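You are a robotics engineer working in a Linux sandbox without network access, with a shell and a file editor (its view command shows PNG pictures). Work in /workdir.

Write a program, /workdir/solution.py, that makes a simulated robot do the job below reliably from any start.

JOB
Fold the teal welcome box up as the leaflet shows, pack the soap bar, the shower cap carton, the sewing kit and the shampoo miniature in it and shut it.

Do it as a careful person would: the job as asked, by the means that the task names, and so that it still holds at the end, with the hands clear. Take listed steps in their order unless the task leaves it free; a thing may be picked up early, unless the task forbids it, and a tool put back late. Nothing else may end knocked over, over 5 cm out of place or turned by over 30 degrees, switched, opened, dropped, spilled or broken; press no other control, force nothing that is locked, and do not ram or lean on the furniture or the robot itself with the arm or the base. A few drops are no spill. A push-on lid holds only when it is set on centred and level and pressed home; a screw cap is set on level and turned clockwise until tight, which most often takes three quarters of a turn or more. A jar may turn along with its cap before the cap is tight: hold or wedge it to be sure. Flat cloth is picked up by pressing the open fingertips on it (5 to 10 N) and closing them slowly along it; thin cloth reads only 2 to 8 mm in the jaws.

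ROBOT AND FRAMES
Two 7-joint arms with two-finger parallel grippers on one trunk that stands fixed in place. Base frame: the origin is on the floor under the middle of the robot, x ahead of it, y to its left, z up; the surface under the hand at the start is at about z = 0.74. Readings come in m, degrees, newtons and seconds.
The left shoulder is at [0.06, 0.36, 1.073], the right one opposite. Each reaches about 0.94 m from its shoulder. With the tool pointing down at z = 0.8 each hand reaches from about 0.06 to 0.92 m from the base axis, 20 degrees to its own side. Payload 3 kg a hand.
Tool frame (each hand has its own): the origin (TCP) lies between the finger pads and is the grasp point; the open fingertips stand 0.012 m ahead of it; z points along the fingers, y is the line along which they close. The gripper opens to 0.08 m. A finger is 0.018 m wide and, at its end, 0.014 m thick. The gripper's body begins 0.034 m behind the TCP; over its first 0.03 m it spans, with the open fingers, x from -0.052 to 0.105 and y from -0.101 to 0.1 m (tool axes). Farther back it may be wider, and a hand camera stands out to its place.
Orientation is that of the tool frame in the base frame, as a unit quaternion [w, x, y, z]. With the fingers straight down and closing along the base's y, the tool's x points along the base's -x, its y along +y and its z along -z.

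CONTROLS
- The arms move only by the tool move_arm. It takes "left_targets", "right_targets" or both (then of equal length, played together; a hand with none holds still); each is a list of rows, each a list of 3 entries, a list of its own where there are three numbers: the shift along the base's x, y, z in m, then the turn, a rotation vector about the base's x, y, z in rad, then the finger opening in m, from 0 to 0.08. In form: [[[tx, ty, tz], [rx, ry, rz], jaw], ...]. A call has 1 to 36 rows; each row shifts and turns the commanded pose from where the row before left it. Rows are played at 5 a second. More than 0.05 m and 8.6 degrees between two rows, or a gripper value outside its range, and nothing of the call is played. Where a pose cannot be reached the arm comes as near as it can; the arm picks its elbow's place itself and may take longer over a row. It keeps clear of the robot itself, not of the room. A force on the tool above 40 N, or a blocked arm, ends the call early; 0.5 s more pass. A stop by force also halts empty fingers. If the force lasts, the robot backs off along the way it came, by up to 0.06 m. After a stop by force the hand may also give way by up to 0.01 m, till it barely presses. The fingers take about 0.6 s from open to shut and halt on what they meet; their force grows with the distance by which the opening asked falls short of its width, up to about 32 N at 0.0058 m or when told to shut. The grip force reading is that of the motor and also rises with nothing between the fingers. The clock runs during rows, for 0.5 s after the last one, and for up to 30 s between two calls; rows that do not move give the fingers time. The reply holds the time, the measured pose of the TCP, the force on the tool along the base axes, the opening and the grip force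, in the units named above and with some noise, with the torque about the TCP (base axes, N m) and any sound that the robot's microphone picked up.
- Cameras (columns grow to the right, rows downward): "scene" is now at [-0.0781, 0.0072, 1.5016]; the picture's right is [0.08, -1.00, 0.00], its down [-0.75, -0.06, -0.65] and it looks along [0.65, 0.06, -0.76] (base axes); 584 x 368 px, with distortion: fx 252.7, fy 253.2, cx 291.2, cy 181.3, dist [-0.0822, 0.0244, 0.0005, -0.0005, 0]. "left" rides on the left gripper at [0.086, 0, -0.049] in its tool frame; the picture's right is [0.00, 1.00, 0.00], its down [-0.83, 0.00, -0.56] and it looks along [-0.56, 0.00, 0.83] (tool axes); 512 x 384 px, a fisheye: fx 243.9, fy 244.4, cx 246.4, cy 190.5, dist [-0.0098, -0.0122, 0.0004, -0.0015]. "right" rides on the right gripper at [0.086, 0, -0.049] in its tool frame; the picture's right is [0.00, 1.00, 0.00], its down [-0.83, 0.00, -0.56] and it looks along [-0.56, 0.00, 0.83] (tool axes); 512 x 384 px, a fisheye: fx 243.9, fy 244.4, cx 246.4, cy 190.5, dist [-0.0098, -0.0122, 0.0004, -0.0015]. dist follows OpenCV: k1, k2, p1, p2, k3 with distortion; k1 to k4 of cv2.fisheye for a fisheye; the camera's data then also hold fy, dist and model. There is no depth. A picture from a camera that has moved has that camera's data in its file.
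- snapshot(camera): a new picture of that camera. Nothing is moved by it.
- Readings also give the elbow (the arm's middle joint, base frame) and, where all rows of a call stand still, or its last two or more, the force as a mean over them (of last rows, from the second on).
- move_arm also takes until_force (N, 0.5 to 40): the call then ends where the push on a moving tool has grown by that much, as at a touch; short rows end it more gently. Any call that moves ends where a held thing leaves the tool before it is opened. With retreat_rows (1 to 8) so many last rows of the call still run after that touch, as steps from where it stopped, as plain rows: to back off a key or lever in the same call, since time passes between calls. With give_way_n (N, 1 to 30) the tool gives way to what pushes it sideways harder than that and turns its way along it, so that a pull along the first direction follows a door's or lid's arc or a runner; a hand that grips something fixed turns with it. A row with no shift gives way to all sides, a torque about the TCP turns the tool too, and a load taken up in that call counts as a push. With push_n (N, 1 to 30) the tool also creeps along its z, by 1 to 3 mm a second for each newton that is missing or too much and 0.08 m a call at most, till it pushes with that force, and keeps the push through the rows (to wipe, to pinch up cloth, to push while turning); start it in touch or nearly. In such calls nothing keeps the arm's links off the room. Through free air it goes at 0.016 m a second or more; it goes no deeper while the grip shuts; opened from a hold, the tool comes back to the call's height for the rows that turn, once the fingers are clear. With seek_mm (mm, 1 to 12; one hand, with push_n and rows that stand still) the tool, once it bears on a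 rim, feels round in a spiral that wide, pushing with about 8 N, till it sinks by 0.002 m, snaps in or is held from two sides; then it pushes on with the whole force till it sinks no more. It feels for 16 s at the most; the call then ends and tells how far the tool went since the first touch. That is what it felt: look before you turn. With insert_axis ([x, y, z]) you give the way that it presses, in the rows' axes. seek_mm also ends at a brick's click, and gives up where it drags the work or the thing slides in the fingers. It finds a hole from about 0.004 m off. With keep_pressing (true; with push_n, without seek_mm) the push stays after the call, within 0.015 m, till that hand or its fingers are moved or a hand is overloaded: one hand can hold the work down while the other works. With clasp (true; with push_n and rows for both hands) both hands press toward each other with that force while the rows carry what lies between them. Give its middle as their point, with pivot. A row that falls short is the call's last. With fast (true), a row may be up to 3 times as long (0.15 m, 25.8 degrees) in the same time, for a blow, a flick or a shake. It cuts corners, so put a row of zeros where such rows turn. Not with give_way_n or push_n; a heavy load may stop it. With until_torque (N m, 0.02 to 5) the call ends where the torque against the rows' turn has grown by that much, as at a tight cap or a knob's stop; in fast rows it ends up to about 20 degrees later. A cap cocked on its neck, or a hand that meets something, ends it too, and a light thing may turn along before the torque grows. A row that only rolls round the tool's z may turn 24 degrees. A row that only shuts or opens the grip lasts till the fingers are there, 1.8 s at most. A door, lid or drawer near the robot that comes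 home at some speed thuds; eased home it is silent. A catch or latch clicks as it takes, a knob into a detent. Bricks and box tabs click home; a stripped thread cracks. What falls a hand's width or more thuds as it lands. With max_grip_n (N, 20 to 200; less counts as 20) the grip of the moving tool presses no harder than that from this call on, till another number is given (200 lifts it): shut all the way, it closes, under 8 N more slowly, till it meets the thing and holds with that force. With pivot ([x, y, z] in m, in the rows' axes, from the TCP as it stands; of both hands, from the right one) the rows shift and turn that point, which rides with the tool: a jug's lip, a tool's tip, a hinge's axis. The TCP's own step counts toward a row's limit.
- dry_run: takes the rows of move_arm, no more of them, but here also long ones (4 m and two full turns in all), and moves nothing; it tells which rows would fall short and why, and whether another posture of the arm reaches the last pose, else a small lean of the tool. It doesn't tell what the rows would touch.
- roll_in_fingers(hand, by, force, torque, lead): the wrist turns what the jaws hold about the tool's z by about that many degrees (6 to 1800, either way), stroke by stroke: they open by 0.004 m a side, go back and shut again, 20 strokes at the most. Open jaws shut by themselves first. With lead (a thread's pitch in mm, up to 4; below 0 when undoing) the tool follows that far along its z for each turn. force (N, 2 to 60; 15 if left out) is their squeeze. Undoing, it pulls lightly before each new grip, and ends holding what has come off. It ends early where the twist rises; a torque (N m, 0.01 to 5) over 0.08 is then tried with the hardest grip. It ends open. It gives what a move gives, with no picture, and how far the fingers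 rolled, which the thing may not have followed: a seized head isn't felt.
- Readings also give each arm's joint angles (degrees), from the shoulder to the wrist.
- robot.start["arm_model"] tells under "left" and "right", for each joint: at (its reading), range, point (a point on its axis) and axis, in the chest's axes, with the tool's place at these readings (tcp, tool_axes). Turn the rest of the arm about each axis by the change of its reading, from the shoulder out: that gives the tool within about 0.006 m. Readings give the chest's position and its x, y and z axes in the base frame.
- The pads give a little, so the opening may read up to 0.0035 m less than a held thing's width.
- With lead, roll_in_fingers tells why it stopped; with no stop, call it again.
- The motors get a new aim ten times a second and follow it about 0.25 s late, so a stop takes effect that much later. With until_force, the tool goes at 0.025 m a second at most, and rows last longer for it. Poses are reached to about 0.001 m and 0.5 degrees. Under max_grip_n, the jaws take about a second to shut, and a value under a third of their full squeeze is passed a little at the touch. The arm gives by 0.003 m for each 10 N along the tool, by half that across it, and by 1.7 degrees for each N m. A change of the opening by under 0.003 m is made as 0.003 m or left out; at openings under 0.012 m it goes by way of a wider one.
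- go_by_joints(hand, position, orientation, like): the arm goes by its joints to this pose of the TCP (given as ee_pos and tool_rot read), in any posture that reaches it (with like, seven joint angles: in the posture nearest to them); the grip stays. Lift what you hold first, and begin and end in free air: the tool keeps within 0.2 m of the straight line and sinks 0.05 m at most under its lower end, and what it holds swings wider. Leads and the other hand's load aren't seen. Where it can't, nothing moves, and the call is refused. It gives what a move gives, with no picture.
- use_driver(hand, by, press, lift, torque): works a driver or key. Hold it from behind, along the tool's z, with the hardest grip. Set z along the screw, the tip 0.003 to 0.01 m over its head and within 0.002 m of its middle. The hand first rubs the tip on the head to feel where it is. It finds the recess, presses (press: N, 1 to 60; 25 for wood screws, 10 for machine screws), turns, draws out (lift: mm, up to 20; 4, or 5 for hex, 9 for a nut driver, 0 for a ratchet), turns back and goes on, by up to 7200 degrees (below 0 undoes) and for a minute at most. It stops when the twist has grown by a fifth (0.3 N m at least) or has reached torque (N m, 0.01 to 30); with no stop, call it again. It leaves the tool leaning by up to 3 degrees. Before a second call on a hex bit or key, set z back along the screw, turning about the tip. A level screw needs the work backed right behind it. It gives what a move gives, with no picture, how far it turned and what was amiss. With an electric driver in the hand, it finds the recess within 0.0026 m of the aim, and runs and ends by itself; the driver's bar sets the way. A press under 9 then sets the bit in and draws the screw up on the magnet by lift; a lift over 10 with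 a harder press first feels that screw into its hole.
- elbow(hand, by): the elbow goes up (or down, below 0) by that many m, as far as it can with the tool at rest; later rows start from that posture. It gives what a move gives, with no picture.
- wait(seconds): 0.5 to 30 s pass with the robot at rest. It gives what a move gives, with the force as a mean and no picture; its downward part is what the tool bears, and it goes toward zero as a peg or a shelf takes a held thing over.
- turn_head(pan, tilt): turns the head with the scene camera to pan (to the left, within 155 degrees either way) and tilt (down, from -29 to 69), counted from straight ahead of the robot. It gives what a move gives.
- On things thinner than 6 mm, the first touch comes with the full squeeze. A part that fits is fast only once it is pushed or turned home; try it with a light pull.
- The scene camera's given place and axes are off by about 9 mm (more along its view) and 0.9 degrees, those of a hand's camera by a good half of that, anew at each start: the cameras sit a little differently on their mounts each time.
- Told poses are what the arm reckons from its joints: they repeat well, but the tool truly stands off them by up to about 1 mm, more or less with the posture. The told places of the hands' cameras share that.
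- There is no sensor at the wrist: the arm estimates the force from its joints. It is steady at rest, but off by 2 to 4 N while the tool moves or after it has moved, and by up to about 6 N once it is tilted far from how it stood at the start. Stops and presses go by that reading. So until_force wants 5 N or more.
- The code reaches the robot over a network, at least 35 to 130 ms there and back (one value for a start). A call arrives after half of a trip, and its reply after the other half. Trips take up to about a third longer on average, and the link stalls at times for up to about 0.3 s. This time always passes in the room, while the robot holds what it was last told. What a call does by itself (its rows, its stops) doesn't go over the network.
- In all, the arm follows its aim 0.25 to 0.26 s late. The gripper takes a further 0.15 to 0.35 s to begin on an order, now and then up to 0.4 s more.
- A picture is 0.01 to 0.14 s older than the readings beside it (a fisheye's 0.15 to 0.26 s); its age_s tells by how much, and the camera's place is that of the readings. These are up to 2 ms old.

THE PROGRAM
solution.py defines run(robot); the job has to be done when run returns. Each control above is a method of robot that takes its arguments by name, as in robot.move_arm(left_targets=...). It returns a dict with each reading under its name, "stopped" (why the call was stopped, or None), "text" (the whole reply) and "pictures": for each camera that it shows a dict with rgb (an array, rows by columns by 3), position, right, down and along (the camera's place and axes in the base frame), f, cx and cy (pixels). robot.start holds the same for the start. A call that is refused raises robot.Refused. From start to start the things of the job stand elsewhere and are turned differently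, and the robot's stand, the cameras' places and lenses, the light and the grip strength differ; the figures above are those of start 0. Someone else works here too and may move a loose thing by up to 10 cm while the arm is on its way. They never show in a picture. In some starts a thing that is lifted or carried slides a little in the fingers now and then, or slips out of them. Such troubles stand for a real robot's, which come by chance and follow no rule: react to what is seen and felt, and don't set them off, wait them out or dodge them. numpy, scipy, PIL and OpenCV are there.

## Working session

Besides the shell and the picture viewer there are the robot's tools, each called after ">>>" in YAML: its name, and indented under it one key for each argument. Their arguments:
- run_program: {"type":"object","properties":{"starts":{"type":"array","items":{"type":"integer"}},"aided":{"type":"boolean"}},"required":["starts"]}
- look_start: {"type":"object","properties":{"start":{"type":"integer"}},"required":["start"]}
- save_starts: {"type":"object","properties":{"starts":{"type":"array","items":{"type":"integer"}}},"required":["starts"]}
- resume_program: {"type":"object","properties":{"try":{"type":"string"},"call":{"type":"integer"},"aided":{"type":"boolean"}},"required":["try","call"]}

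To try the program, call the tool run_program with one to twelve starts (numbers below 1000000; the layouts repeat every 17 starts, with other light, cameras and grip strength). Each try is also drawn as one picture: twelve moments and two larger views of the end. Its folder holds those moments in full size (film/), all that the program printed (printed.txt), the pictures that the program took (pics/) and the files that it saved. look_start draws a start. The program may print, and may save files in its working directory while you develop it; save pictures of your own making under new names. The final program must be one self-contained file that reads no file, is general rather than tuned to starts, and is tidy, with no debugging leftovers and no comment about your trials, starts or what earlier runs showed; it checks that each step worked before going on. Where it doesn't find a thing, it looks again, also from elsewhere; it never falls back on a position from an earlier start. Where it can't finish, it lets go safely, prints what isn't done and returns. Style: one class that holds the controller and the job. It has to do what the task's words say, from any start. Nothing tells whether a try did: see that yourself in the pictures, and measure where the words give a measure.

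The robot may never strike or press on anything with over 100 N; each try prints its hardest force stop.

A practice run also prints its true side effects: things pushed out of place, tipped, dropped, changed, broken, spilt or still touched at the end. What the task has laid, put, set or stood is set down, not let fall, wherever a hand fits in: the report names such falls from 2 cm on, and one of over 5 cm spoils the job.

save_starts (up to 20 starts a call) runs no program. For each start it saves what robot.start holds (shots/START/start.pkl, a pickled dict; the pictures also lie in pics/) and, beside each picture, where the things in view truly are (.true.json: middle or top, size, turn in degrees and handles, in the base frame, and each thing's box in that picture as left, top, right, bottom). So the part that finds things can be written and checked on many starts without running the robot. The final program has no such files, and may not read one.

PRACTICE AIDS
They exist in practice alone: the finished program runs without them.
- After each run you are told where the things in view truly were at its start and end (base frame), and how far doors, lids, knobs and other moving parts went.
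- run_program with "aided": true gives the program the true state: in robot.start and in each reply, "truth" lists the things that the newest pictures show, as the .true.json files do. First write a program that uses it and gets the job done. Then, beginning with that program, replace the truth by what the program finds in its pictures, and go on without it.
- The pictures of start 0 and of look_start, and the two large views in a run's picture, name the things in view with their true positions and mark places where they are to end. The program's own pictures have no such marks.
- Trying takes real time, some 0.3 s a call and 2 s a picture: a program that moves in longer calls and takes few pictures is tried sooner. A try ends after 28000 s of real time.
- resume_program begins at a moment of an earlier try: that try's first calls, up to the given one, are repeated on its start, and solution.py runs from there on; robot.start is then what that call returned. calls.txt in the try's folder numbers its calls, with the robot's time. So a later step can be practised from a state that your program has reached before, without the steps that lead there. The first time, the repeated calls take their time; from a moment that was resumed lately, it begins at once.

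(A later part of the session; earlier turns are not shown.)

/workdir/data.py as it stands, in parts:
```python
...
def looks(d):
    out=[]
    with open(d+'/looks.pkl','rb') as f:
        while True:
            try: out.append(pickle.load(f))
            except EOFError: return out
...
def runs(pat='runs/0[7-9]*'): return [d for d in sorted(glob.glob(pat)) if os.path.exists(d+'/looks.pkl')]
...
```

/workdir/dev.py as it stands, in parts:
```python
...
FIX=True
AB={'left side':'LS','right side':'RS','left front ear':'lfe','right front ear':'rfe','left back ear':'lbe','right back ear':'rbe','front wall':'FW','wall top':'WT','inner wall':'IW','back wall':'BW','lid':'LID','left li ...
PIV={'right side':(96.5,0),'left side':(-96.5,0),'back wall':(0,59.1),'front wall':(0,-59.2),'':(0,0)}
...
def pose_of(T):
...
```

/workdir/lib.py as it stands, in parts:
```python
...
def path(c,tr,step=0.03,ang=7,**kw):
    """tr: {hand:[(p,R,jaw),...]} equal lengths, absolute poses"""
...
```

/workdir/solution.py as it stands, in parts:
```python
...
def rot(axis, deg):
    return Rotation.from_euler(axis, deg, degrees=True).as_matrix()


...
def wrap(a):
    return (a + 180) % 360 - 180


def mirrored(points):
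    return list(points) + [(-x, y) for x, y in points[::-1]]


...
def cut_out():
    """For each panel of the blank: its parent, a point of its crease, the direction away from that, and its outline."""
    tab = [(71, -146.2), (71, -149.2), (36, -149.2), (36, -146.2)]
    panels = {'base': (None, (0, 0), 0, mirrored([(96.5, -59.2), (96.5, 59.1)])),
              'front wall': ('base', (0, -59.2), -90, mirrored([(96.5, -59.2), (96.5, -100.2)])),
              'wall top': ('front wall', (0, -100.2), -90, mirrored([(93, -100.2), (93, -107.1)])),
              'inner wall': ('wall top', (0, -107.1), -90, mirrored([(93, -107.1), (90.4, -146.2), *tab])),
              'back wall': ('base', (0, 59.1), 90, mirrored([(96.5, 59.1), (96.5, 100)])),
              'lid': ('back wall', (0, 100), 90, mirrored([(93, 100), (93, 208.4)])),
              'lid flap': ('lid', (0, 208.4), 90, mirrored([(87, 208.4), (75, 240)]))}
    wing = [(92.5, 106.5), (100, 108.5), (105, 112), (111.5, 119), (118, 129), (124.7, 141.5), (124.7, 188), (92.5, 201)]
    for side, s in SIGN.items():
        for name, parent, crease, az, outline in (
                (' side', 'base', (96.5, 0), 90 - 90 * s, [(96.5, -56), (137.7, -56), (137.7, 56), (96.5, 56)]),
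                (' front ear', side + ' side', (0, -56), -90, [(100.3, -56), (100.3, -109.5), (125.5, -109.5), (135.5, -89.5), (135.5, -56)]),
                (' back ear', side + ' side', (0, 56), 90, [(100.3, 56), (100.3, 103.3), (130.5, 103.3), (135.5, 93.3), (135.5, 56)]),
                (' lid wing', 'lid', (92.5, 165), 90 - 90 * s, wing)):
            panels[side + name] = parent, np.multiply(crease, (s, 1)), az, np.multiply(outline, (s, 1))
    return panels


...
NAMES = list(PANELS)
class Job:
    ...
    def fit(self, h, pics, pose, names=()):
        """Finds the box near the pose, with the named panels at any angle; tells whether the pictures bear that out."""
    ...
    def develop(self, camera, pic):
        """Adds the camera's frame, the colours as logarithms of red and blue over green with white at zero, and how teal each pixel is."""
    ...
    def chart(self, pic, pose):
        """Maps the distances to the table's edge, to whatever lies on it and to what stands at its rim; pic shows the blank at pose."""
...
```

```bash
cd /workdir
for s in 37 45 49; do echo "=== $s"; sed -n '/== roll/,$p' runs/080_start$s/log.txt | cut -c1-135 | grep -v 'flat L\|pinch 86\|pinch 92\|pinch 105' | head -38; done
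```

```text
=== 37
== roll the front wall over #351
#388 L20 l 2 ok 578 7/0 509,-189,200 [-0.7 -1.2 -0.1] WT=4/7 7 6 6 12 11 10 9 7 6 
#415 L21 l 2 ok 575 7/0 509,-190,200 [-0.7 -2.3 -0.3] WT=10/13 6 6 4 10 8 7 5 10 8 
#442 L22 l 2 ok 577 7/0 509,-190,200 [-0.5 -2.3 -0.3] WT=24/24 2 9 7 6 4 2 10 
#477 L23 l 2 ok 608 8/0 510,-191,200 [-0.2 -2.3 -0.1] FW=27/27 WT=25/25  
#490 up L [ -0.3 -48.6  57.1] F[-2 -4  4] w12.2 g0 | RS=88 lfe=90 rfe=90 FW=91 WT=50 IW=9
#496 pinch 120 L [ -0.4 -45.   28.7] F[ 0 -2  8] w37.2 g3 | LS=91 lfe=93 rfe=93 FW=86 WT=94 IW=23
   ! #502 stopped in row 6 (left hand): the held thing left the tool; the commanded pose is now the measured one
   ! #503 stopped in row 5 (left hand): the held thing left the tool; the commanded pose is now the measured one
   ! #504 stopped in row 4 (left hand): the held thing left the tool; the commanded pose is now the measured one
#505 pinch 135 L [  0.  -45.   20.2] F[ 1 -2  3] w33.6 g2 | 
#507 pinch 142 L [ -0.4 -45.1  16.2] F[-2 -1  7] w33.6 g2 | RS=92 lfe=90 rfe=90 FW=88 WT=99 IW=40
#509 low L [ -0.4 -45.7   5.5] F[ 2 -2  4] w34.3 g4 | IW=42
#517 shut L [  0.4 -55.4   5.6] F[-1  0  1] w18.7 g16 | WT=81 IW=85
Trouble while trying to roll the front wall over: the tabs did not click.
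    RuntimeError('the tabs did not click') [('roll_front', 1102)]
#534 L24 l 2 ok 507 4/0 512,-199,200 [-0.5 -2.  -0.5] FW=56/50 WT=5/58 IW=103/53  <<<
#547 up L [ -0.6 -47.   57.7] F[1 1 1] w13.0 g0 | IW=49
#553 pinch 120 L [ -0.8 -48.3  40.7] F[  7 -20  32] w40.6 g8 | lfe=121 rfe=121 FW=36 WT=91 IW=36
#559 pinch 135 L [ -0.7 -45.6  19.2] F[ 0 -1  1] w33.4 g0 | 
#561 pinch 142 L [ -1.2 -45.   13.9] F[0 0 3] w33.4 g0 | LS=90 RS=90 lfe=93 rfe=93 FW=15 WT=85 IW=84
#563 low L [ -1.  -43.9   9.3] F[-1  2 10] w33.1 g0 | lfe=91 rfe=91 FW=12 WT=91 IW=93
#571 shut L [ -0.9 -54.2   9.4] F[ 1 -3 10] w0.0 g20 | 
#576 push 6 L [ -0.7 -55.6   8.1] F[ 1 -2  7] w0.0 g21 | 
#577 push 5 L [ -0.5 -55.3   7.7] F[ 2 -1  7] w0.0 g20 | 
#578 push 4 L [ -0.7 -55.2   7.8] F[ 0  0 11] w0.0 g20 | 
#579 push 3 L [ -0.6 -54.8   8.2] F[ 1 -3 13] w0.0 g20 | 
#580 push 2 L [ -0.6 -54.7   8.3] F[ 1 -2 13] w0.0 g20 | 
Trouble while trying to roll the front wall over: the tabs did not click.
    RuntimeError('the tabs did not click') [('roll_front', 1102)]
#597 L25 l 2 ok 297 11/8 504,-176,-160 [-10.2  25.1  -0.4] FW=76/18 WT=89/58 IW=104/53  <<<
   ! #609 stopped in row 14 (left hand): the force on the tool passed its limit at 43 N (the readings are from after the
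Trouble while trying to roll the front wall over: the left hand was stopped.
    RuntimeError('the left hand was stopped') [('roll_front', 1098), ('raise_front', 828), ('follow', 222)]
#625 L26 l 2 ok 578 5/0 519,-213,-161 [-0.1 -1.5 -0.1] FW=30/29 WT=57/58  
   ! #637 stopped in row 13 (left hand): the force on the tool passed its limit at 44 N (the readings are from after the
Trouble while trying to roll the front wall over: the left hand was stopped.
    RuntimeError('the left hand was stopped') [('roll_front', 1098), ('raise_front', 828), ('follow', 222)]
=== 45
== roll the front wall over #273
#309 L15 l 2 ok 578 6/0 534,-191,-158 [2.7 0.4 1.1] WT=4/7 7 6 6 6 15 14 11 10 8 
#336 L16 l 2 ok 587 6/0 534,-191,-158 [2.8 0.  1.2] WT=9/11 8 7 7 5 15 12 11 9 7 
   ! #346 stopped in row 2 (left hand): the held thing left the tool; the commanded pose is now the measured one
The wall top: the left hand was stopped.
#353 L17 l 2 ok 575 7/0 534,-193,-158 [2.2 0.4 0.9] WT=12/13 6 
   ! #365 stopped in row 2 (left hand): the held thing left the tool; the commanded pose is now the measured one
The wall top: the left hand was stopped.
#372 L18 l 2 ok 567 6/0 537,-198,-159 [2.9 0.2 0.9] WT=12/12 2 6 4 
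   ! #381 stopped in row 3 (left hand): the force on the tool passed its limit at 40 N (the readings are from after the 
The wall top: the left hand was stopped.
#389 L19 l 2 ok 558 6/0 543,-213,-158 [ 2.4 -0.   0.9] WT=11/?  
   ! #403 stopped in row 2 (left hand): the held thing left the tool; the commanded pose is now the measured one
The wall top: the left hand was stopped.
#411 L20 l 2 ok 430 2/0 552,-231,-158 [3.  0.9 0.9] WT=9/? 4 2 8 10 8 <<<
#439 L21 l 2 ok 441 3/0 552,-232,-158 [2.8 0.9 1. ] WT=19/? 4 3 7 5 4 3 3 
#475 L22 l 2 ok 622 5/0 551,-234,-158 [ 2.1 -1.2  0.9] FW=27/25 WT=21/23  
#489 up L [  0.2 -47.7  58.4] F[ 3 -5  3] w12.3 g0 | LS=87 lfe=90 rfe=90 FW=91 WT=48 IW=10 BW=2
#495 pinch 120 L [ -1.7 -44.8  29. ] F[ 1 -5  9] w37.4 g1 | LS=90 FW=88 WT=98 IW=14 BW=-0
#501 pinch 135 L [ -1.8 -44.   21.3] F[-1 -1  5] w33.2 g0 | 
#503 pinch 142 L [ -1.3 -44.5  16.2] F[-2 -4  6] w33.9 g2 | FW=91 IW=37
#505 low L [ -0.7 -44.5   5.8] F[ 0 -4  5] w34.1 g3 | IW=42
   ! #506 stopped in row 4 (left hand): the held thing left the tool; the commanded pose is now the measured one
   ! #507 stopped in row 1 (left hand): the held thing left the tool; the commanded pose is now the measured one
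#515 shut L [ -0.1 -55.8   5.2] F[ 0  0 -1] w20.9 g18 | lfe=88 rfe=87 FW=47 WT=67 IW=51
Trouble while trying to roll the front wall over: the tabs did not click.
    RuntimeError('the tabs did not click') [('roll_front', 1102)]
#532 L23 l 2 ok 502 4/4 556,-248,-157 [ 1.7 -0.8  0.9] FW=47/48 WT=44/58 IW=105/31  <<<
#545 up L [  0.6 -47.2  58.9] F[ 1 -2  0] w12.8 g0 | FW=54 WT=65 IW=33
#551 pinch 120 L [ -0.1 -47.2  41.6] F[  6 -20  29] w38.5 g7 | lfe=133 rfe=133 FW=43 WT=94 IW=29
#557 pinch 135 L [ -1.4 -43.5  39.6] F[  1 -12  36] w34.8 g5 | 
   ! #558 stopped in row 2 (left hand): the force on the tool passed its limit at 41 N (the readings are from after the 
   ! #559 stopped in row 10 (left hand): the force on the tool passed its limit at 41 N (the readings are from after the
   ! #560 stopped in row 10 (left hand): the force on the tool passed its limit at 45 N (the readings are from after the
   ! #561 stopped in row 9 (left hand): the force on the tool passed its limit at 43 N (the readings are from after the 
#563 pinch 142 L [  0.9 -46.3  12.9] F[-2 -1 -1] w33.2 g0 | lfe=87 rfe=86 FW=29 WT=62 IW=33
#565 low L [  0.7 -45.5   4.9] F[ 0 -2  6] w33.2 g0 | WT=71 IW=38
#573 shut L [  0.8 -56.5   4.7] F[1 1 2] w3.5 g19 | IW=21 BW=-2
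=== 49
== roll the front wall over #309
#345 L17 l 2 ok 553 6/0 532,-196,200 [-1.7 -2.3 -0.3] WT=4/7 8 7 6 6 14 13 11 8 7 
#372 L18 l 2 ok 548 6/0 532,-196,200 [-1.3 -1.8 -0.4] WT=9/11 7 7 6 4 13 12 9 8 5 
   ! #386 stopped in row 2 (left hand): the held thing left the tool; the commanded pose is now the measured one
The wall top: the left hand was stopped.
#394 L19 l 2 ok 540 5/0 537,-207,200 [-1.5 -2.4 -0.3] WT=9/? 3 2 7 8 6 
   ! #404 stopped in row 2 (left hand): the held thing left the tool; the commanded pose is now the measured one
The wall top: the left hand was stopped.
#412 L20 l 2 ok 535 6/0 541,-216,200 [-1.4 -2.7 -0.4] WT=11/? 3 
   ! #428 stopped in row 2 (left hand): the held thing left the tool; the commanded pose is now the measured one
The wall top: the left hand was stopped.
#436 L21 l 2 ok 473 5/0 550,-242,199 [-1.6 -3.  -0.2] WT=9/? 2 10 8 10 5 4 4 
#464 L22 l 2 ok 449 5/0 551,-244,199 [-1.6 -2.5 -0.3] WT=18/? 6 4 3 10 7 5 4 
#500 L23 l 2 ok 598 5/0 551,-245,199 [-0.9 -2.1 -0.4] FW=27/27 WT=21/22  
#513 up L [ -0.9 -47.7  59.7] F[ 1 -5  3] w12.6 g0 | RS=87 rfe=90 FW=91 WT=47 IW=10 BW=2
#519 pinch 120 L [ -1.3 -44.6  30.2] F[-1 -4  8] w37.1 g1 | RS=90 FW=88 WT=98 IW=14 BW=-0
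#525 pinch 135 L [ -1.5 -43.9  23.8] F[ 0 -2  9] w33.7 g1 | 
#527 pinch 142 L [ -1.3 -43.9  18. ] F[ 0 -1  9] w33.8 g1 | FW=91 IW=35
#529 low L [ -1.7 -44.1   7.5] F[ 1 -3  6] w34.5 g4 | IW=41
   ! #530 stopped in row 4 (left hand): the held thing left the tool; the commanded pose is now the measured one
#538 shut L [  1.1 -56.2   5.6] F[-1 -1  3] w17.9 g16 | FW=88 WT=79 IW=88
Trouble while trying to roll the front wall over: the tabs did not click.
    RuntimeError('the tabs did not click') [('roll_front', 1102)]
#555 L24 l 2 ok 511 4/0 551,-252,199 [-1.  -3.  -0.5] FW=58/52 WT=5/58 IW=103/52  <<<
#569 up L [ -0.  -47.5  57.7] F[-1 -2  1] w13.3 g0 | rfe=88 IW=45
#575 pinch 120 L [ -0.8 -48.2  41.2] F[  5 -20  32] w39.4 g8 | lfe=121 rfe=121 FW=39 WT=87 IW=38
#581 pinch 135 L [ -1.2 -46.   17.3] F[-1  0  2] w33.0 g0 | 
#583 pinch 142 L [ -1.3 -46.1  12.5] F[-1 -1  0] w33.0 g0 | LS=91 lfe=90 rfe=86 FW=41 WT=58 IW=53
#585 low L [ -1.  -44.4   5.6] F[-1  0  5] w33.2 g0 | WT=60 IW=56
   ! #587 stopped in row 4 (left hand): the held thing left the tool; the commanded pose is now the measured one
#594 shut L [  0.  -55.9   5.6] F[-1  0  0] w21.1 g16 | FW=46 WT=46 IW=70
Trouble while trying to roll the front wall over: the tabs did not click.
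    RuntimeError('the tabs did not click') [('roll_front', 1102)]
#611 L25 l 2 ok 504 4/0 563,-262,-158 [-1.  -1.6 -0.2] FW=55/45 WT=-7/50 IW=103/53  <<<
#625 up L [ -0.1 -47.   58.6] F[ 1 -1  0] w12.9 g0 | FW=52 WT=58 IW=44
#631 pinch 120 L [ -0.6 -47.3  42.3] F[  5 -19  31] w38.8 g7 | lfe=129 rfe=129 FW=43 WT=85 IW=39
#637 pinch 135 L [ -2.  -43.3  39.7] F[  4 -12  35] w35.0 g5 | 
   ! #638 stopped in row 2 (left hand): the force on the tool passed its limit at 40 N (the readings are from after the 
```

```bash
cd /workdir; for s in 34 35 38 39 40 41 46 47 50; do echo "=== $s"; sed -n '/== roll/,/== raise the lid/p' runs/080_start$s/log.txt | sed 's/stopped in row \(.*\) (left hand): the held thing left.*/HELD \1/' | cut -c1-105 | grep -v 'flat L\|pinch 86\|pinch 92\|pinch 105\|pinch 120\|pinch 135\| up L\|==\|push' | head -14; done
```

```text
=== 34
#308 L15 l 2 ok 566 7/0 517,-191,201 [ 1.7 -0.1  0.2] WT=4/7 10 9 8 7 6 14 13 10 7 
#335 L16 l 2 ok 578 8/0 517,-192,200 [ 1.8 -0.6  0.5] WT=10/13 11 9 7 7 4 10 8 6 13 
   ! #348 HELD 2
The wall top: the left hand was stopped.
#355 L17 l 2 ok 561 7/0 520,-196,200 [ 2.3 -0.7  0.4] WT=12/14 3 1 12 10 
   ! #375 stopped in row 2 (left hand): the force on the tool passed its limit at 40 N (the readings are 
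#382 L18 l 2 ok 560 7/0 524,-203,200 [ 2.2 -0.6  0.5] WT=20/? 1 10 8 5 3 6 
#417 L19 l 2 ok 629 7/0 524,-204,200 [ 1.7 -1.7  0.5] FW=29/28 WT=21/23  
   ! #442 HELD 6
   ! #443 HELD 1
#446 pinch 142 L [ -0.  -45.   16.8] F[-4  0  6] w32.2 g2 | RS=91 lfe=90 FW=90 IW=39
#448 low L [  0.4 -45.1   6.4] F[-3 -1  5] w32.5 g4 | IW=45
   ! #449 HELD 4
   ! #455 HELD 4
=== 35
#299 L14 l 2 ok 577 6/0 542,-192,200 [ 0.3 -0.7 -0.1] WT=4/7 10 9 8 7 6 14 12 10 7 
#326 L15 l 2 ok 580 6/0 543,-192,200 [ 0.8  0.6 -0.2] WT=11/14 10 8 7 6 13 10 8 5 10 
   ! #349 stopped in row 9 (left hand): the force on the tool passed its limit at 40 N (the readings are 
#356 L16 l 2 ok 572 6/0 544,-194,200 [ 0.5 -0.3 -0.1] WT=23/23 8 5 4 2 7 3 2 
#391 L17 l 2 ok 641 6/0 544,-195,199 [ 0.3 -0.9 -0.2] FW=26/26 WT=26/25  
#418 pinch 142 L [ -0.4 -44.8  16.3] F[-3  1  6] w33.5 g1 | LS=92 lfe=90 rfe=91 IW=40
#420 low L [ -0.5 -44.7   7.1] F[-2 -2  5] w34.3 g3 | IW=42
#428 shut L [  0.4 -55.2   5.9] F[-2  0  3] w9.4 g20 | FW=90 WT=72 IW=109
   ! #435 heard: click, click
=== 38
#287 L13 l 2 ok 583 7/0 549,-187,200 [1.4 0.8 0. ] WT=4/7 9 8 7 6 12 11 9 7 6 
#314 L14 l 2 ok 575 7/0 549,-188,200 [1.  0.4 0.3] WT=10/13 8 7 6 12 10 8 6 11 9 
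#344 L15 l 2 ok 572 8/0 549,-189,200 [1.  0.2 0. ] WT=21/23 8 6 4 2 8 5 4 
#379 L16 l 2 ok 629 5/0 549,-190,200 [0.9 0.  0.2] FW=25/25 WT=25/24  
#406 pinch 142 L [ -1.1 -45.   15.6] F[-1  0  7] w33.8 g3 | RS=91 lfe=90 FW=88 WT=98 IW=41
#408 low L [ -0.5 -45.3   5.4] F[ 1 -2  7] w34.3 g4 | IW=42
   ! #410 HELD 4
   ! #413 HELD 4
   ! #416 HELD 4
#419 shut L [ -0.  -55.9   5.7] F[1 0 2] w9.4 g22 | FW=90 WT=72 IW=108
   ! #426 heard: click, click
=== 39
The wall top: the edge slipped off the pad.
#303 L14 l 2 ok 540 7/0 529,-205,-160 [ 0.5 -0.5  0.1] WT=-2/2 10 9 7 6 16 14 12 9 0 
#330 L15 l 2 ok 547 6/0 529,-206,-160 [ 0.2 -0.9  0.2] WT=3/7 10 9 8 6 5 15 12 10 7 
#357 L16 l 2 ok 537 7/0 529,-206,-160 [ 0.2 -0.9  0.4] WT=9/13 8 6 6 15 12 11 8 5 12 
   ! #366 stopped in row 3 (right hand): the force on the tool passed its limit at 40 N (the readings are
The wall top: the left hand was stopped.
#373 L17 l 2 ok 534 7/0 532,-210,-160 [ 0.7 -1.1  0.2] WT=13/15  
#408 L18 l 2 ok 608 5/0 532,-211,-160 [ 0.6 -1.5  0.3] FW=30/30 WT=15/15  
#435 pinch 142 L [ -0.4 -45.5  16.1] F[0 1 7] w32.0 g2 | FW=88 WT=97 IW=43
#437 low L [ -0.5 -45.2   5.7] F[ 0 -2  3] w33.5 g3 | lfe=90
   ! #442 HELD 4
   ! #444 HELD 4
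#447 shut L [ -0.2 -55.9   5.3] F[ 0 -2  0] w9.4 g22 | WT=80 IW=101
   ! #451 heard: click, click
=== 40
#426 L20 l 2 ok 566 8/0 523,-226,201 [2.4 0.3 1. ] WT=7/6 10 8 8 6 5 14 12 10 8 
   ! #447 stopped in row 3 (left hand): the force on the tool passed its limit at 41 N (the readings are 
#454 L21 l 2 ok 564 7/0 525,-228,201 [ 2.3 -0.1  1.1] WT=24/17 IW=-0/9 2 9 6 4 3 9 4 <<<
#489 L22 l 2 ok 573 12/0 526,-231,-159 [ 2.6 -2.3  1. ] FW=27/29 WT=12/18  <<<
#516 pinch 142 L [  0.1 -44.8  16.6] F[ 1 -3  6] w33.0 g4 | WT=98 IW=40
#518 low L [ -0.1 -44.7   5.7] F[-1 -2  4] w33.0 g4 | IW=45
   ! #519 HELD 3
   ! #521 HELD 4
#528 shut L [  0.1 -56.    5.3] F[ 0 -1  0] w9.3 g19 | FW=90 WT=72 IW=109
   ! #535 heard: click, click
=== 41
#340 L16 l 2 ok 585 7/0 547,-210,201 [2.2 0.6 1.1] WT=5/8 10 9 8 7 4 14 12 9 6 
#367 L17 l 2 ok 576 7/0 548,-210,201 [2.2 0.9 1.1] WT=11/14 10 8 7 5 12 10 9 5 9 
#397 L18 l 2 ok 573 6/0 548,-212,201 [2.1 0.  0.9] WT=23/24 8 7 5 1 7 4 2 
#432 L19 l 2 ok 622 7/0 548,-213,201 [ 1.5 -0.7  0.8] FW=27/26 WT=25/25  
#460 pinch 142 L [ -0.9 -44.1  16.9] F[-2  1  7] w33.4 g2 | FW=90 IW=38
#462 low L [ -1.  -45.    6.4] F[0 1 7] w33.8 g3 | IW=43
#470 shut L [ -0.4 -56.5   4.9] F[0 2 3] w9.1 g20 | WT=72 IW=108
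   ! #477 heard: click, click
=== 46
#351 L17 l 2 ok 515 4/0 540,-191,-160 [-0.1 -0.6  0.1] WT=4/7 9 8 8 7 5 13 11 9 7 
#378 L18 l 2 ok 510 4/0 540,-191,-160 [ 0.3 -0.3 -0. ] WT=10/13 7 6 5 14 12 10 7 4 11 
#408 L19 l 2 ok 508 5/0 541,-191,-160 [ 0.2 -0.4 -0.1] WT=22/24 8 6 5 2 6 3 2 
#443 L20 l 2 ok 559 7/0 541,-192,-160 [-0.2 -0.5  0.3] FW=25/24 WT=25/26  
#470 pinch 142 L [ -0.4 -44.7  16. ] F[ 0 -2  6] w33.3 g2 | rfe=90 IW=41
#472 low L [ -0.6 -44.8   5.9] F[ 0 -2  6] w33.9 g4 | IW=44
   ! #478 HELD 4
#481 shut L [ -0.4 -56.    5.2] F[1 0 1] w9.3 g20 | FW=90 WT=72 IW=108
   ! #488 heard: click, click
=== 47
#312 L15 l 2 ok 517 6/0 522,-204,200 [ 2.5 -0.6  0.5] WT=3/7 9 9 8 7 6 13 11 9 7 
#339 L16 l 2 ok 520 6/0 523,-204,200 [ 2.6 -0.   0.7] WT=9/13 10 9 7 6 13 11 8 6 11 
#366 L17 l 2 ok 514 5/0 523,-206,200 [ 2.5 -1.1  0.4] WT=19/21 1 9 6 4 2 8 5 
#401 L18 l 2 ok 572 4/0 523,-207,200 [ 2.1 -1.7  0.5] FW=27/27 WT=23/23  
#428 pinch 142 L [ -0.4 -44.3  16.5] F[-1  1  5] w33.4 g1 | FW=91 IW=38
#430 low L [ -0.2 -44.4   7.2] F[-2 -2  5] w34.0 g4 | IW=42
   ! #436 HELD 4
   ! #438 heard: click, click
#439 shut L [ -0.3 -55.5   5.3] F[-1 -1  1] w9.4 g20 | lfe=90 WT=80 IW=100
=== 50
#307 L15 l 2 ok 549 6/0 506,-178,199 [-0.9 -0.5 -0.3] WT=5/7 9 7 7 6 14 13 11 10 8 
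#334 L16 l 2 ok 562 6/0 506,-178,199 [-1.1 -0.6 -0.4] WT=12/13 8 8 6 5 11 9 7 6 12 
#363 L17 l 2 ok 555 6/0 506,-179,199 [-1.4 -0.7 -0.2] WT=21/22 7 5 4 1 6 4 
#399 L18 l 2 ok 614 6/0 506,-179,199 [-1.1 -0.9 -0.3] FW=27/25 WT=23/25  
#426 pinch 142 L [ -1.3 -44.7  14.7] F[0 1 2] w33.1 g1 | RS=92 lfe=90 rfe=90 WT=98 IW=43
#428 low L [ -1.3 -44.5   6.3] F[ 2 -4  4] w33.8 g3 | 
   ! #430 HELD 4
   ! #433 HELD 4
#438 shut L [  0.3 -55.8   6. ] F[-1 -1  1] w9.4 g21 | FW=90 WT=71 IW=109
   ! #445 heard: click, click
```

```bash
cd /workdir; cp vtest.py vtest_v1.py; cat > vtest.py <<'E'
"""Replays saved looks (new format). usage: vtest.py run idx... [-d] (-d draws /tmp/a.png)"""
import sys,time,pickle,numpy as np,cv2,data,dev
from solution import *
np.set_printoptions(precision=1,suppress=True,linewidth=200)
class R: start=pickle.load(open('/workdir/shots/7/start.pkl','rb'))
class V(Job):
    def debug(s,pic,*a): s.dbg[id(pic['rgb'])]=(pic,*a)
def draw(j,z=2):
    out=[]
    for pic,owner,spots,px,ac,miss,st in j.dbg.values():
        im=cv2.resize(pic['rgb'][:,:,::-1],None,fx=z,fy=z,interpolation=cv2.INTER_CUBIC)
        for p,m,s in zip(px,miss,st): cv2.circle(im,tuple(np.int32((p*z+(z-1)/2)*8)),10,(0,0,255) if s<.3 else (255,255,255) if abs(m)<.7 else (255,0,255) if m>0 else (0,255,255),-1,cv2.LINE_AA,3)
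        out.append(im)
    return out
def pics_of(j,l):
    j.white=dict(l['white']); return [j.develop(l.get('h','scene'),dict(p,rgb=cv2.imdecode(p['rgb'],1))) for p in l['pics']]
def charted(L):
    j=V(R); j.dbg={}; l=[l for l in L if l['kind']=='chart'][-1]; j.box=l['box']; j.chart(pics_of(j,l)[0],l['pose']); return j
def refit(j,l,mount=True):
    if mount: j.mount=dict(l['mount'])
    j.angle=dict(l['angle']); j.box=l['pose'].copy(); j.dbg={}; ok=j.fit(l['h'],pics_of(j,l),l['pose'],l['names']); b=dev.pose_of(l['T'])
    e=np.zeros(3) if b is None else j.box-b; e[2]=wrap(e[2]); return ok,e,{n:j.angle[n]-l['T'][n]['now'] for n in dev.AB if n in l['T']}
if __name__=='__main__':
    L=data.looks('runs/'+sys.argv[1]); j=V(R); ims=[]
    for i in [int(a) for a in sys.argv[2:] if a!='-d']:
        l=L[i]; ok,e,err=refit(j,l); print(i,l['h'],l['names'],ok,j.found,e,' '.join('%s=%.1f/%.1f'%(dev.AB[n],j.angle[n],l['T'][n]['now']) for n in err if n in l['names'] or abs(err[n])>1),j.mount[l['h']]); ims+=draw(j)
    if '-d' in sys.argv:
        while len(ims)%2: ims.append(ims[0]*0)
        cv2.imwrite('/tmp/a.png',np.vstack([np.hstack(ims[k:k+2]) for k in range(0,len(ims),2)]))
E
python vtest.py 080_start41 16 -d; grep -h ' L[0-9]* [lr] ' runs/080_start41/log.txt | cut -c1-100
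```

```text
16 left ('wall top',) True (np.int64(585), array([0.1, 0. ])) [2.2 0.6 1.1] lbe=87.7/85.6 rbe=88.9/84.1 WT=4.7/7.8 [ 0.9 -1.7 -9.1 -0.8  0.1 -0.8]
#14 L1 r 3 ok 903 0/0 564,-286,202 [-1.  -0.7  0.4]   
#41 L3 r 2 ok 524 3/0 566,-283,201 [-0.8  1.   0.1] RS=14/14 8 7 6 5 15 13 11 8 7 
#70 L4 r 2 ok 568 11/0 570,-282,201 [0.2 0.6 0.5] RS=58/59 3 2 9 8 5 2 
#87 L5 r 2 ok 535 7/0 590,-276,201 [-0.7  0.3  0.4] RS=82/82  
#104 L6 r 2 ok 587 8/0 593,-275,201 [0.6 0.7 0.2] RS=92/91  
#118 L7 r 2 ok 542 2/0 550,-210,201 [-0.2  0.5  0.4] RS=90/90  
#140 L8 r 2 ok 559 1/0 547,-213,201 [-0.  -1.1  0.4] LS=4/4 9 8 7 6 5 0 
#167 L9 r 2 ok 578 1/0 542,-215,201 [-0.2 -1.3  0.4] LS=18/19 6 6 15 13 12 10 8 6 12 
#189 L10 r 2 ok 517 2/0 525,-224,202 [-0.1 -0.9  0.4] LS=31/33 2 8 5 3 9 
#212 L11 r 2 ok 681 10/0 523,-225,203 [ 0.1 -1.   0.5] LS=93/93 4 1 
#226 L12 r 2 ok 592 3/0 545,-211,200 [-0.2 -0.7  0.3] LS=90/90  
#237 L13 l 3 ok 1066 3/0 544,-211,201 [-1.2 -1.   0.8]   
#271 L14 r 2 ok 664 2/0 544,-211,200 [-1.  -0.5  0.5] lbe=86/86 rbe=85/84  
#303 L15 l 2 ok 676 4/0 546,-210,201 [ 1.4 -0.4  0.8] lfe=85/85 rfe=89/89  
#340 L16 l 2 ok 585 7/0 547,-210,201 [2.2 0.6 1.1] WT=5/8 10 9 8 7 4 14 12 9 6 
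#367 L17 l 2 ok 576 7/0 548,-210,201 [2.2 0.9 1.1] WT=11/14 10 8 7 5 12 10 9 5 9 
#397 L18 l 2 ok 573 6/0 548,-212,201 [2.1 0.  0.9] WT=23/24 8 7 5 1 7 4 2 
#432 L19 l 2 ok 622 7/0 548,-213,201 [ 1.5 -0.7  0.8] FW=27/26 WT=25/25  
#488 L20 r 2 ok 570 5/0 545,-213,201 [-0.3 -0.9  0.5]   
#517 L21 r 2 ok 444 2/0 541,-214,201 [-1.5 -1.1  0.4] WT=71/80 lw=15/15 10 9 8 7 6 5 10 8 5 
#544 L22 r 2 ok 478 7/0 539,-215,201 [-1.  -0.7  0.3] WT=68/80 lw=97/96 3 2 9 7 5 2 
#573 L23 r 2 ok 556 10/0 543,-212,201 [-0.1  0.3 -0.1] WT=67/80 rw=13/14 11 10 9 8 7 6 16 13 12 
#600 L24 r 2 ok 570 13/0 548,-210,201 [0.2 0.5 0.4] WT=67/80 rw=97/97 10 9 6 4 3 11 
#625 L25 r 2 ok 531 3/0 544,-204,201 [-1.5 -0.8  0.5] WT=66/80 FLAP=3/5 11 10 10 8 8 6 0 
#654 L26 r 2 ok 543 3/0 544,-200,200 [-0.9 -1.4  0.6] WT=65/80 FLAP=16/18 11 10 9 9 6 5 16 13 12 
#682 L27 r 2 ok 517 13/0 541,-187,200 [-1.2 -0.6  0.4] WT=65/80 FLAP=54/55 8 5 3 2 9 
#708 L31 l 1 ok 351 13/0 542,-187,201 [-0.4 -0.3  1.1] WT=65/80  
#718 L33 l 1 ok 321 10/0 542,-186,201 [-0.2  0.4  1.1] WT=65/80  
#742 L37 l 1 ok 214 2/0 543,-189,201 [ 0.5 -2.2  1. ] WT=62/80  
#752 L39 l 1 ok 204 2/0 543,-189,201 [ 0.7 -2.5  1. ] WT=62/80  
#776 L43 l 1 ok 236 4/0 542,-188,201 [ 0.1 -1.5  1.1] WT=62/80 IW=92/99  
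#786 L45 l 1 ok 229 3/0 543,-188,201 [ 0.6 -1.3  1.1] WT=63/80  
#828 L52 l 1 ok 242 5/0 541,-188,201 [-0.5 -1.6  1.1] WT=66/80  
#842 L54 l 1 ok 239 4/0 541,-188,201 [-0.6 -1.2  1. ] WT=65/80  
#848 L55 l 2 ok 594 3/0 541,-187,201 [-1.2 -0.3  1.1] WT=67/80  
#890 L56 l 2 ok 494 6/0 541,-185,202 [-0.4 -0.3  1.1] rbe=81/89 WT=64/80 BW=85/86 LID=89/87 FLAP=62/
#905 L57 l 2 ok 539 6/0 540,-187,202 [-0.7 -0.8  0.9] rbe=80/89 WT=61/82 BW=87/87 LID=93/93  
```

View /tmp/a.png

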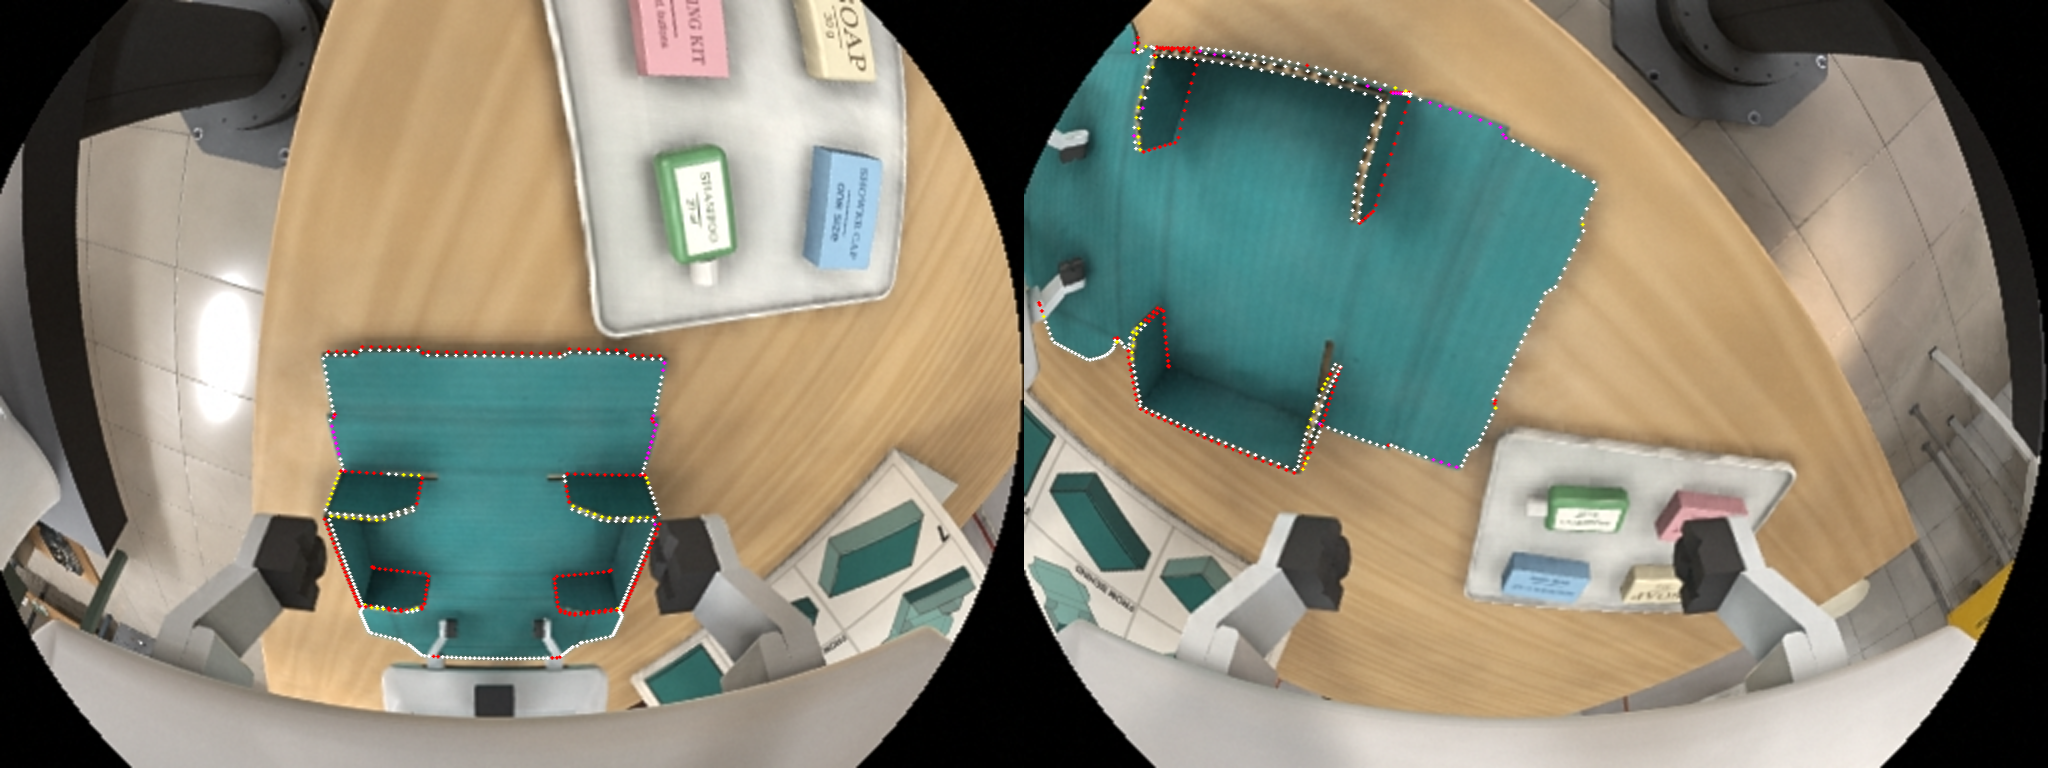

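```bash
cd /workdir; cat > /tmp/resid.py <<'E'
import sys; sys.path.insert(0,'/workdir')
from vtest import *
import collections
acc=collections.defaultdict(list)
mode=sys.argv[1]
for d in data.runs('runs/080*'):
    L=[l for l in data.looks(d) if l['kind']=='fit']; j=V(R)
    for l in L:
        n=l['names']
        if not {'flat':l is L[0],'left':len(l['pics'])==3 and l is not L[0],'ears':len(n)==2 and 'front ear' in n[0],'closed':not n and l['angle']['inner wall']>90 and l['h']=='right'}[mode]: continue
        ok,e,err=refit(j,l)
        if mode!='flat': print(d[9:],e,' '.join('%s%.1f'%(dev.AB[k],v) for k,v in err.items() if abs(v)>.9),j.mount[l['h']])
        for pic,owner,spots,px,ac,miss,st in j.dbg.values():
            scale=np.linalg.norm(ac,axis=1)
            for o,p,m,s,k in zip(owner,spots,miss,st,scale):
                if s>.5 and abs(m)<2.4 and k>.7:
                    i=np.argmin(np.linalg.norm(j.rim[:,:2]-p[:2],axis=1)+100*(j.owner!=o)); nrm=j.normal[i]
                    acc[(NAMES[o].replace('left ','').replace('right ',''),int(round(np.degrees(np.arctan2(nrm[1],abs(nrm[0]))))),'T' if p[2]>0 else 'B','' if j.cut[i] else 'crease')].append(m/k)
for k in sorted(acc):
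    if len(acc[k])>60: print(k,len(acc[k]),'%.2f'%np.median(acc[k]),end='; ')
E
python /tmp/resid.py flat; echo; echo; python /tmp/resid.py left
```

```text
('back ear', 0, 'B', '') 292 -2.28; ('back ear', 0, 'T', '') 959 0.00; ('back ear', 27, 'T', '') 119 -2.73; ('back ear', 90, 'T', '') 288 0.17; ('back wall', 0, 'T', '') 521 -0.34; ('front ear', -27, 'T', '') 72 0.21; ('front ear', 0, 'T', '') 162 0.25; ('inner wall', -90, 'T', '') 650 0.17; ('inner wall', -4, 'T', '') 145 0.44; ('lid', 0, 'T', '') 125 0.01; ('lid flap', 21, 'T', '') 162 0.12; ('lid flap', 90, 'T', '') 493 0.21; ('lid wing', -75, 'T', '') 96 0.60; ('lid wing', -55, 'T', '') 96 0.33; ('lid wing', -43, 'T', '') 96 0.32; ('lid wing', -33, 'T', '') 144 0.23; ('lid wing', -28, 'T', '') 141 0.06; ('lid wing', 0, 'T', '') 374 0.19; ('lid wing', 68, 'T', '') 320 0.09; ('side', 0, 'T', '') 684 -0.25; 

start34 [ 0.3 -0.5  0.7] rbe-1.6 [ 0.8 -3.2 -1.7 -0.3  0.3 -0.5]
start35 [ 0.6 -0.2 -0.3] lbe-1.0 rbe-1.2 [ 1.9  1.  -1.7 -0.4  0.2  0.5]
start37 [-0.3 -1.7 -0. ] rfe-1.2 rbe-1.8 [ 2.5  0.7 -3.5 -0.6  0.3 -0.1]
start38 [0.9 0.7 0.3] lfe-0.9 rfe-1.0 lbe-1.7 [-2.5 -0.2 -0.8 -0.6 -0.4 -0.2]
start39 [ 0.2 -1.1  0.1] lbe-1.2 rbe-2.0 [ 3.7 -3.2 -1.2 -0.5  0.4 -0.4]
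start40 [-0.2 -0.4  1. ] lbe-1.1 rbe-1.6 [-6.  -4.2  4.  -0.7  0.2 -1. ]
start41 [-1.2 -1.   0.8] lbe-1.5 rbe-1.5 [ 0.9 -1.7 -9.1 -0.8  0.1 -0.8]
start45 [-0.6 -1.2  0.8] rbe-0.9 [-5.7 -4.3  3.9 -0.6  0.4 -1.2]
start46 [ 0.4 -0.8  0.1] rbe-1.8 [ 2.6 -1.9 13.  -0.   0.2 -0. ]
start47 [ 1.1 -0.8  0.7] rbe-2.2 [ 0.1  0.3  0.5  0.5  0.4 -0.2]
start49 [-0.4 -1.1 -0.2] lbe-0.9 rbe-1.2 [-1.5  0.1  1.5 -0.3 -0.1  0.9]
start50 [ 0.2 -0.1 -0.4]  [ 0.3  1.5  4.8 -0.4 -0.  -0.2]
('back ear', 0, 'B', '') 321 -0.51; ('back ear', 0, 'T', '') 287 0.05; ('back ear', 27, 'T', '') 68 -2.34; ('back ear', 90, 'T', '') 96 0.29; ('back wall', 0, 'T', '') 298 -0.22; ('front ear', -27, 'T', '') 160 -0.27; ('front ear', 0, 'B', '') 186 -0.55; ('front ear', 0, 'T', '') 488 -0.04; ('front wall', 0, 'T', '') 298 1.05; ('inner wall', -90, 'T', '') 898 -0.06; ('inner wall', -4, 'T', '') 369 0.27; ('lid flap', 90, 'T', '') 159 -0.22; ('lid wing', -33, 'T', '') 69 0.55; ('lid wing', -28, 'T', '') 67 0.36; ('lid wing', 0, 'T', '') 133 0.26; ('lid wing', 68, 'T', '') 163 -0.13; ('side', 0, 'B', '') 257 0.10; ('side', 0, 'B', 'crease') 273 -0.38; ('side', 0, 'T', '') 1539 -0.02; ('wall top', 0, 'T', '') 111 0.48; 
```

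```bash
cd /workdir; python - <<'E'
s=open('solution.py').read()
s=s.replace("(100.3, 103.3), (130.5, 103.3), (135.5, 93.3)","(100.3, 103.3), (125.5, 103.3), (135.5, 83.3)")
s=s.replace("mirrored([(96.5, -59.2), (96.5, -100.2)])","mirrored([(97.5, -59.2), (97.5, -100.2)])")
open('solution.py','w').write(s)
E
cat > /tmp/kink.py <<'E'
import sys; sys.path.insert(0,'/workdir')
from vtest import *
for d in data.runs('runs/080*'):
    L=[l for l in data.looks(d) if l['kind']=='fit']; j=V(R); out=''
    for l in L:
        if l['h']=='left' and not l['mount'].get('left',np.zeros(0)).size: refit(j,l); m=j.mount['left']
    for l in [l for l in L if l['names']==('wall top',) and 'wall top' in l['T']][:2]:
        l['mount']['left']=m; out+=' | %.1f:'%l['T']['wall top']['now']
        for pics in (l['pics'],l['pics'][:1],l['pics'][1:]):
            ok,e,err=refit(j,dict(l,pics=pics)); out+=' %.1f'%err['wall top']
            if len(pics)==2: out+='(FW%.1f IW%.1f y%.1f)'%(j.angle['front wall'],j.angle['inner wall'],(rot('z',-j.box[2])[:2,:2]@e[:2])[1])
    print(d[9:],out)
E
python /tmp/kink.py; python /tmp/resid.py ears | tail -1; python - <<'E'
import sys; sys.path.insert(0,'/workdir')
from vtest import *
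L=data.looks('/workdir/runs/080_start38'); j=V(R); l=L[13]; refit(j,l); A,B=draw(j,6); raw=[cv2.resize(p['rgb'][:,:,::-1],None,fx=6,fy=6,interpolation=cv2.INTER_CUBIC) for p in pics_of(j,l)]
cv2.imwrite('/tmp/a.png',np.vstack([raw[0][950:1250,850:2150],A[950:1250,850:2150]]))
E
```

```text
start34  | 7.1: -2.4(FW0.1 IW-0.3 y0.6) -3.5 0.1 | 12.7: -2.5(FW0.1 IW-0.3 y1.1) -3.5 -1.0
start35  | 7.2: -3.0(FW0.2 IW-0.2 y0.8) -2.3 -1.1 | 13.6: -2.4(FW0.3 IW-0.2 y-0.2) -2.6 -0.9
start37  | 7.2: -2.6(FW0.1 IW-0.3 y0.9) -3.2 0.5 | 13.3: -3.0(FW0.2 IW-0.3 y1.8) -3.2 -0.2
start38  | 6.8: -2.8(FW0.2 IW-0.3 y-0.2) -3.3 0.0 | 13.3: -2.9(FW0.3 IW-0.3 y-0.0) -3.6 -0.5
start39  | 1.6: -3.5(FW0.2 IW-0.2 y0.6) -3.1 -1.7 | 7.0: -3.3(FW0.3 IW-0.2 y0.9) -3.8 -1.1
start40  | 6.3: 1.4(FW0.0 IW-0.3 y0.6) 1.3 3.0 | 17.1: 7.0(FW0.1 IW-0.3 y1.0) 6.5 7.7
start41  | 7.8: -2.9(FW0.1 IW-0.2 y0.2) -3.0 -0.2 | 13.8: -2.5(FW0.2 IW-0.2 y0.0) -3.4 -0.8
start45  | 6.8: -2.1(FW-0.1 IW-0.2 y0.6) -2.5 -0.2 | 10.9: -1.6(FW0.1 IW-0.2 y0.9) -2.2 0.6
start46  | 7.1: -2.7(FW0.5 IW-0.2 y0.5) -3.3 -1.4 | 13.1: -3.0(FW0.6 IW-0.2 y0.3) -4.0 -2.0
start47  | 6.9: -2.9(FW0.3 IW-0.3 y1.3) -4.1 0.5 | 13.0: -3.0(FW0.4 IW-0.3 y0.8) -4.4 0.4
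start49  | 6.9: -2.9(FW-0.0 IW-0.4 y1.6) -2.6 -0.4 | 11.2: -2.0(FW0.1 IW-0.4 y1.2) -2.1 0.5
start50  | 6.8: -1.9(FW0.0 IW-0.2 y0.2) -3.0 -0.3 | 13.3: -1.3(FW0.1 IW-0.2 y0.3) -2.5 -0.0
('back ear', 0, 'B', '') 86 -0.07; ('back ear', 0, 'T', '') 132 -0.39; ('back ear', 27, 'B', '') 128 -0.83; ('back ear', 27, 'T', '') 164 -0.23; ('front ear', -27, 'B', '') 222 -0.46; ('front ear', -27, 'T', '') 207 -0.43; ('front ear', 0, 'B', '') 269 -0.32; ('front ear', 0, 'T', '') 242 -0.96; ('front ear', 90, 'B', 'crease') 70 -1.50; ('front wall', 0, 'T', '') 211 0.02; ('inner wall', -90, 'T', '') 815 0.10; ('inner wall', -4, 'T', '') 384 0.43; ('lid flap', 90, 'T', '') 101 -0.19; ('lid wing', 68, 'T', '') 84 -0.09; ('side', 0, 'B', '') 116 0.28; ('side', 0, 'B', 'crease') 144 -0.01; ('side', 0, 'T', '') 596 0.02; ('wall top', 0, 'T', '') 75 0.48; 
```

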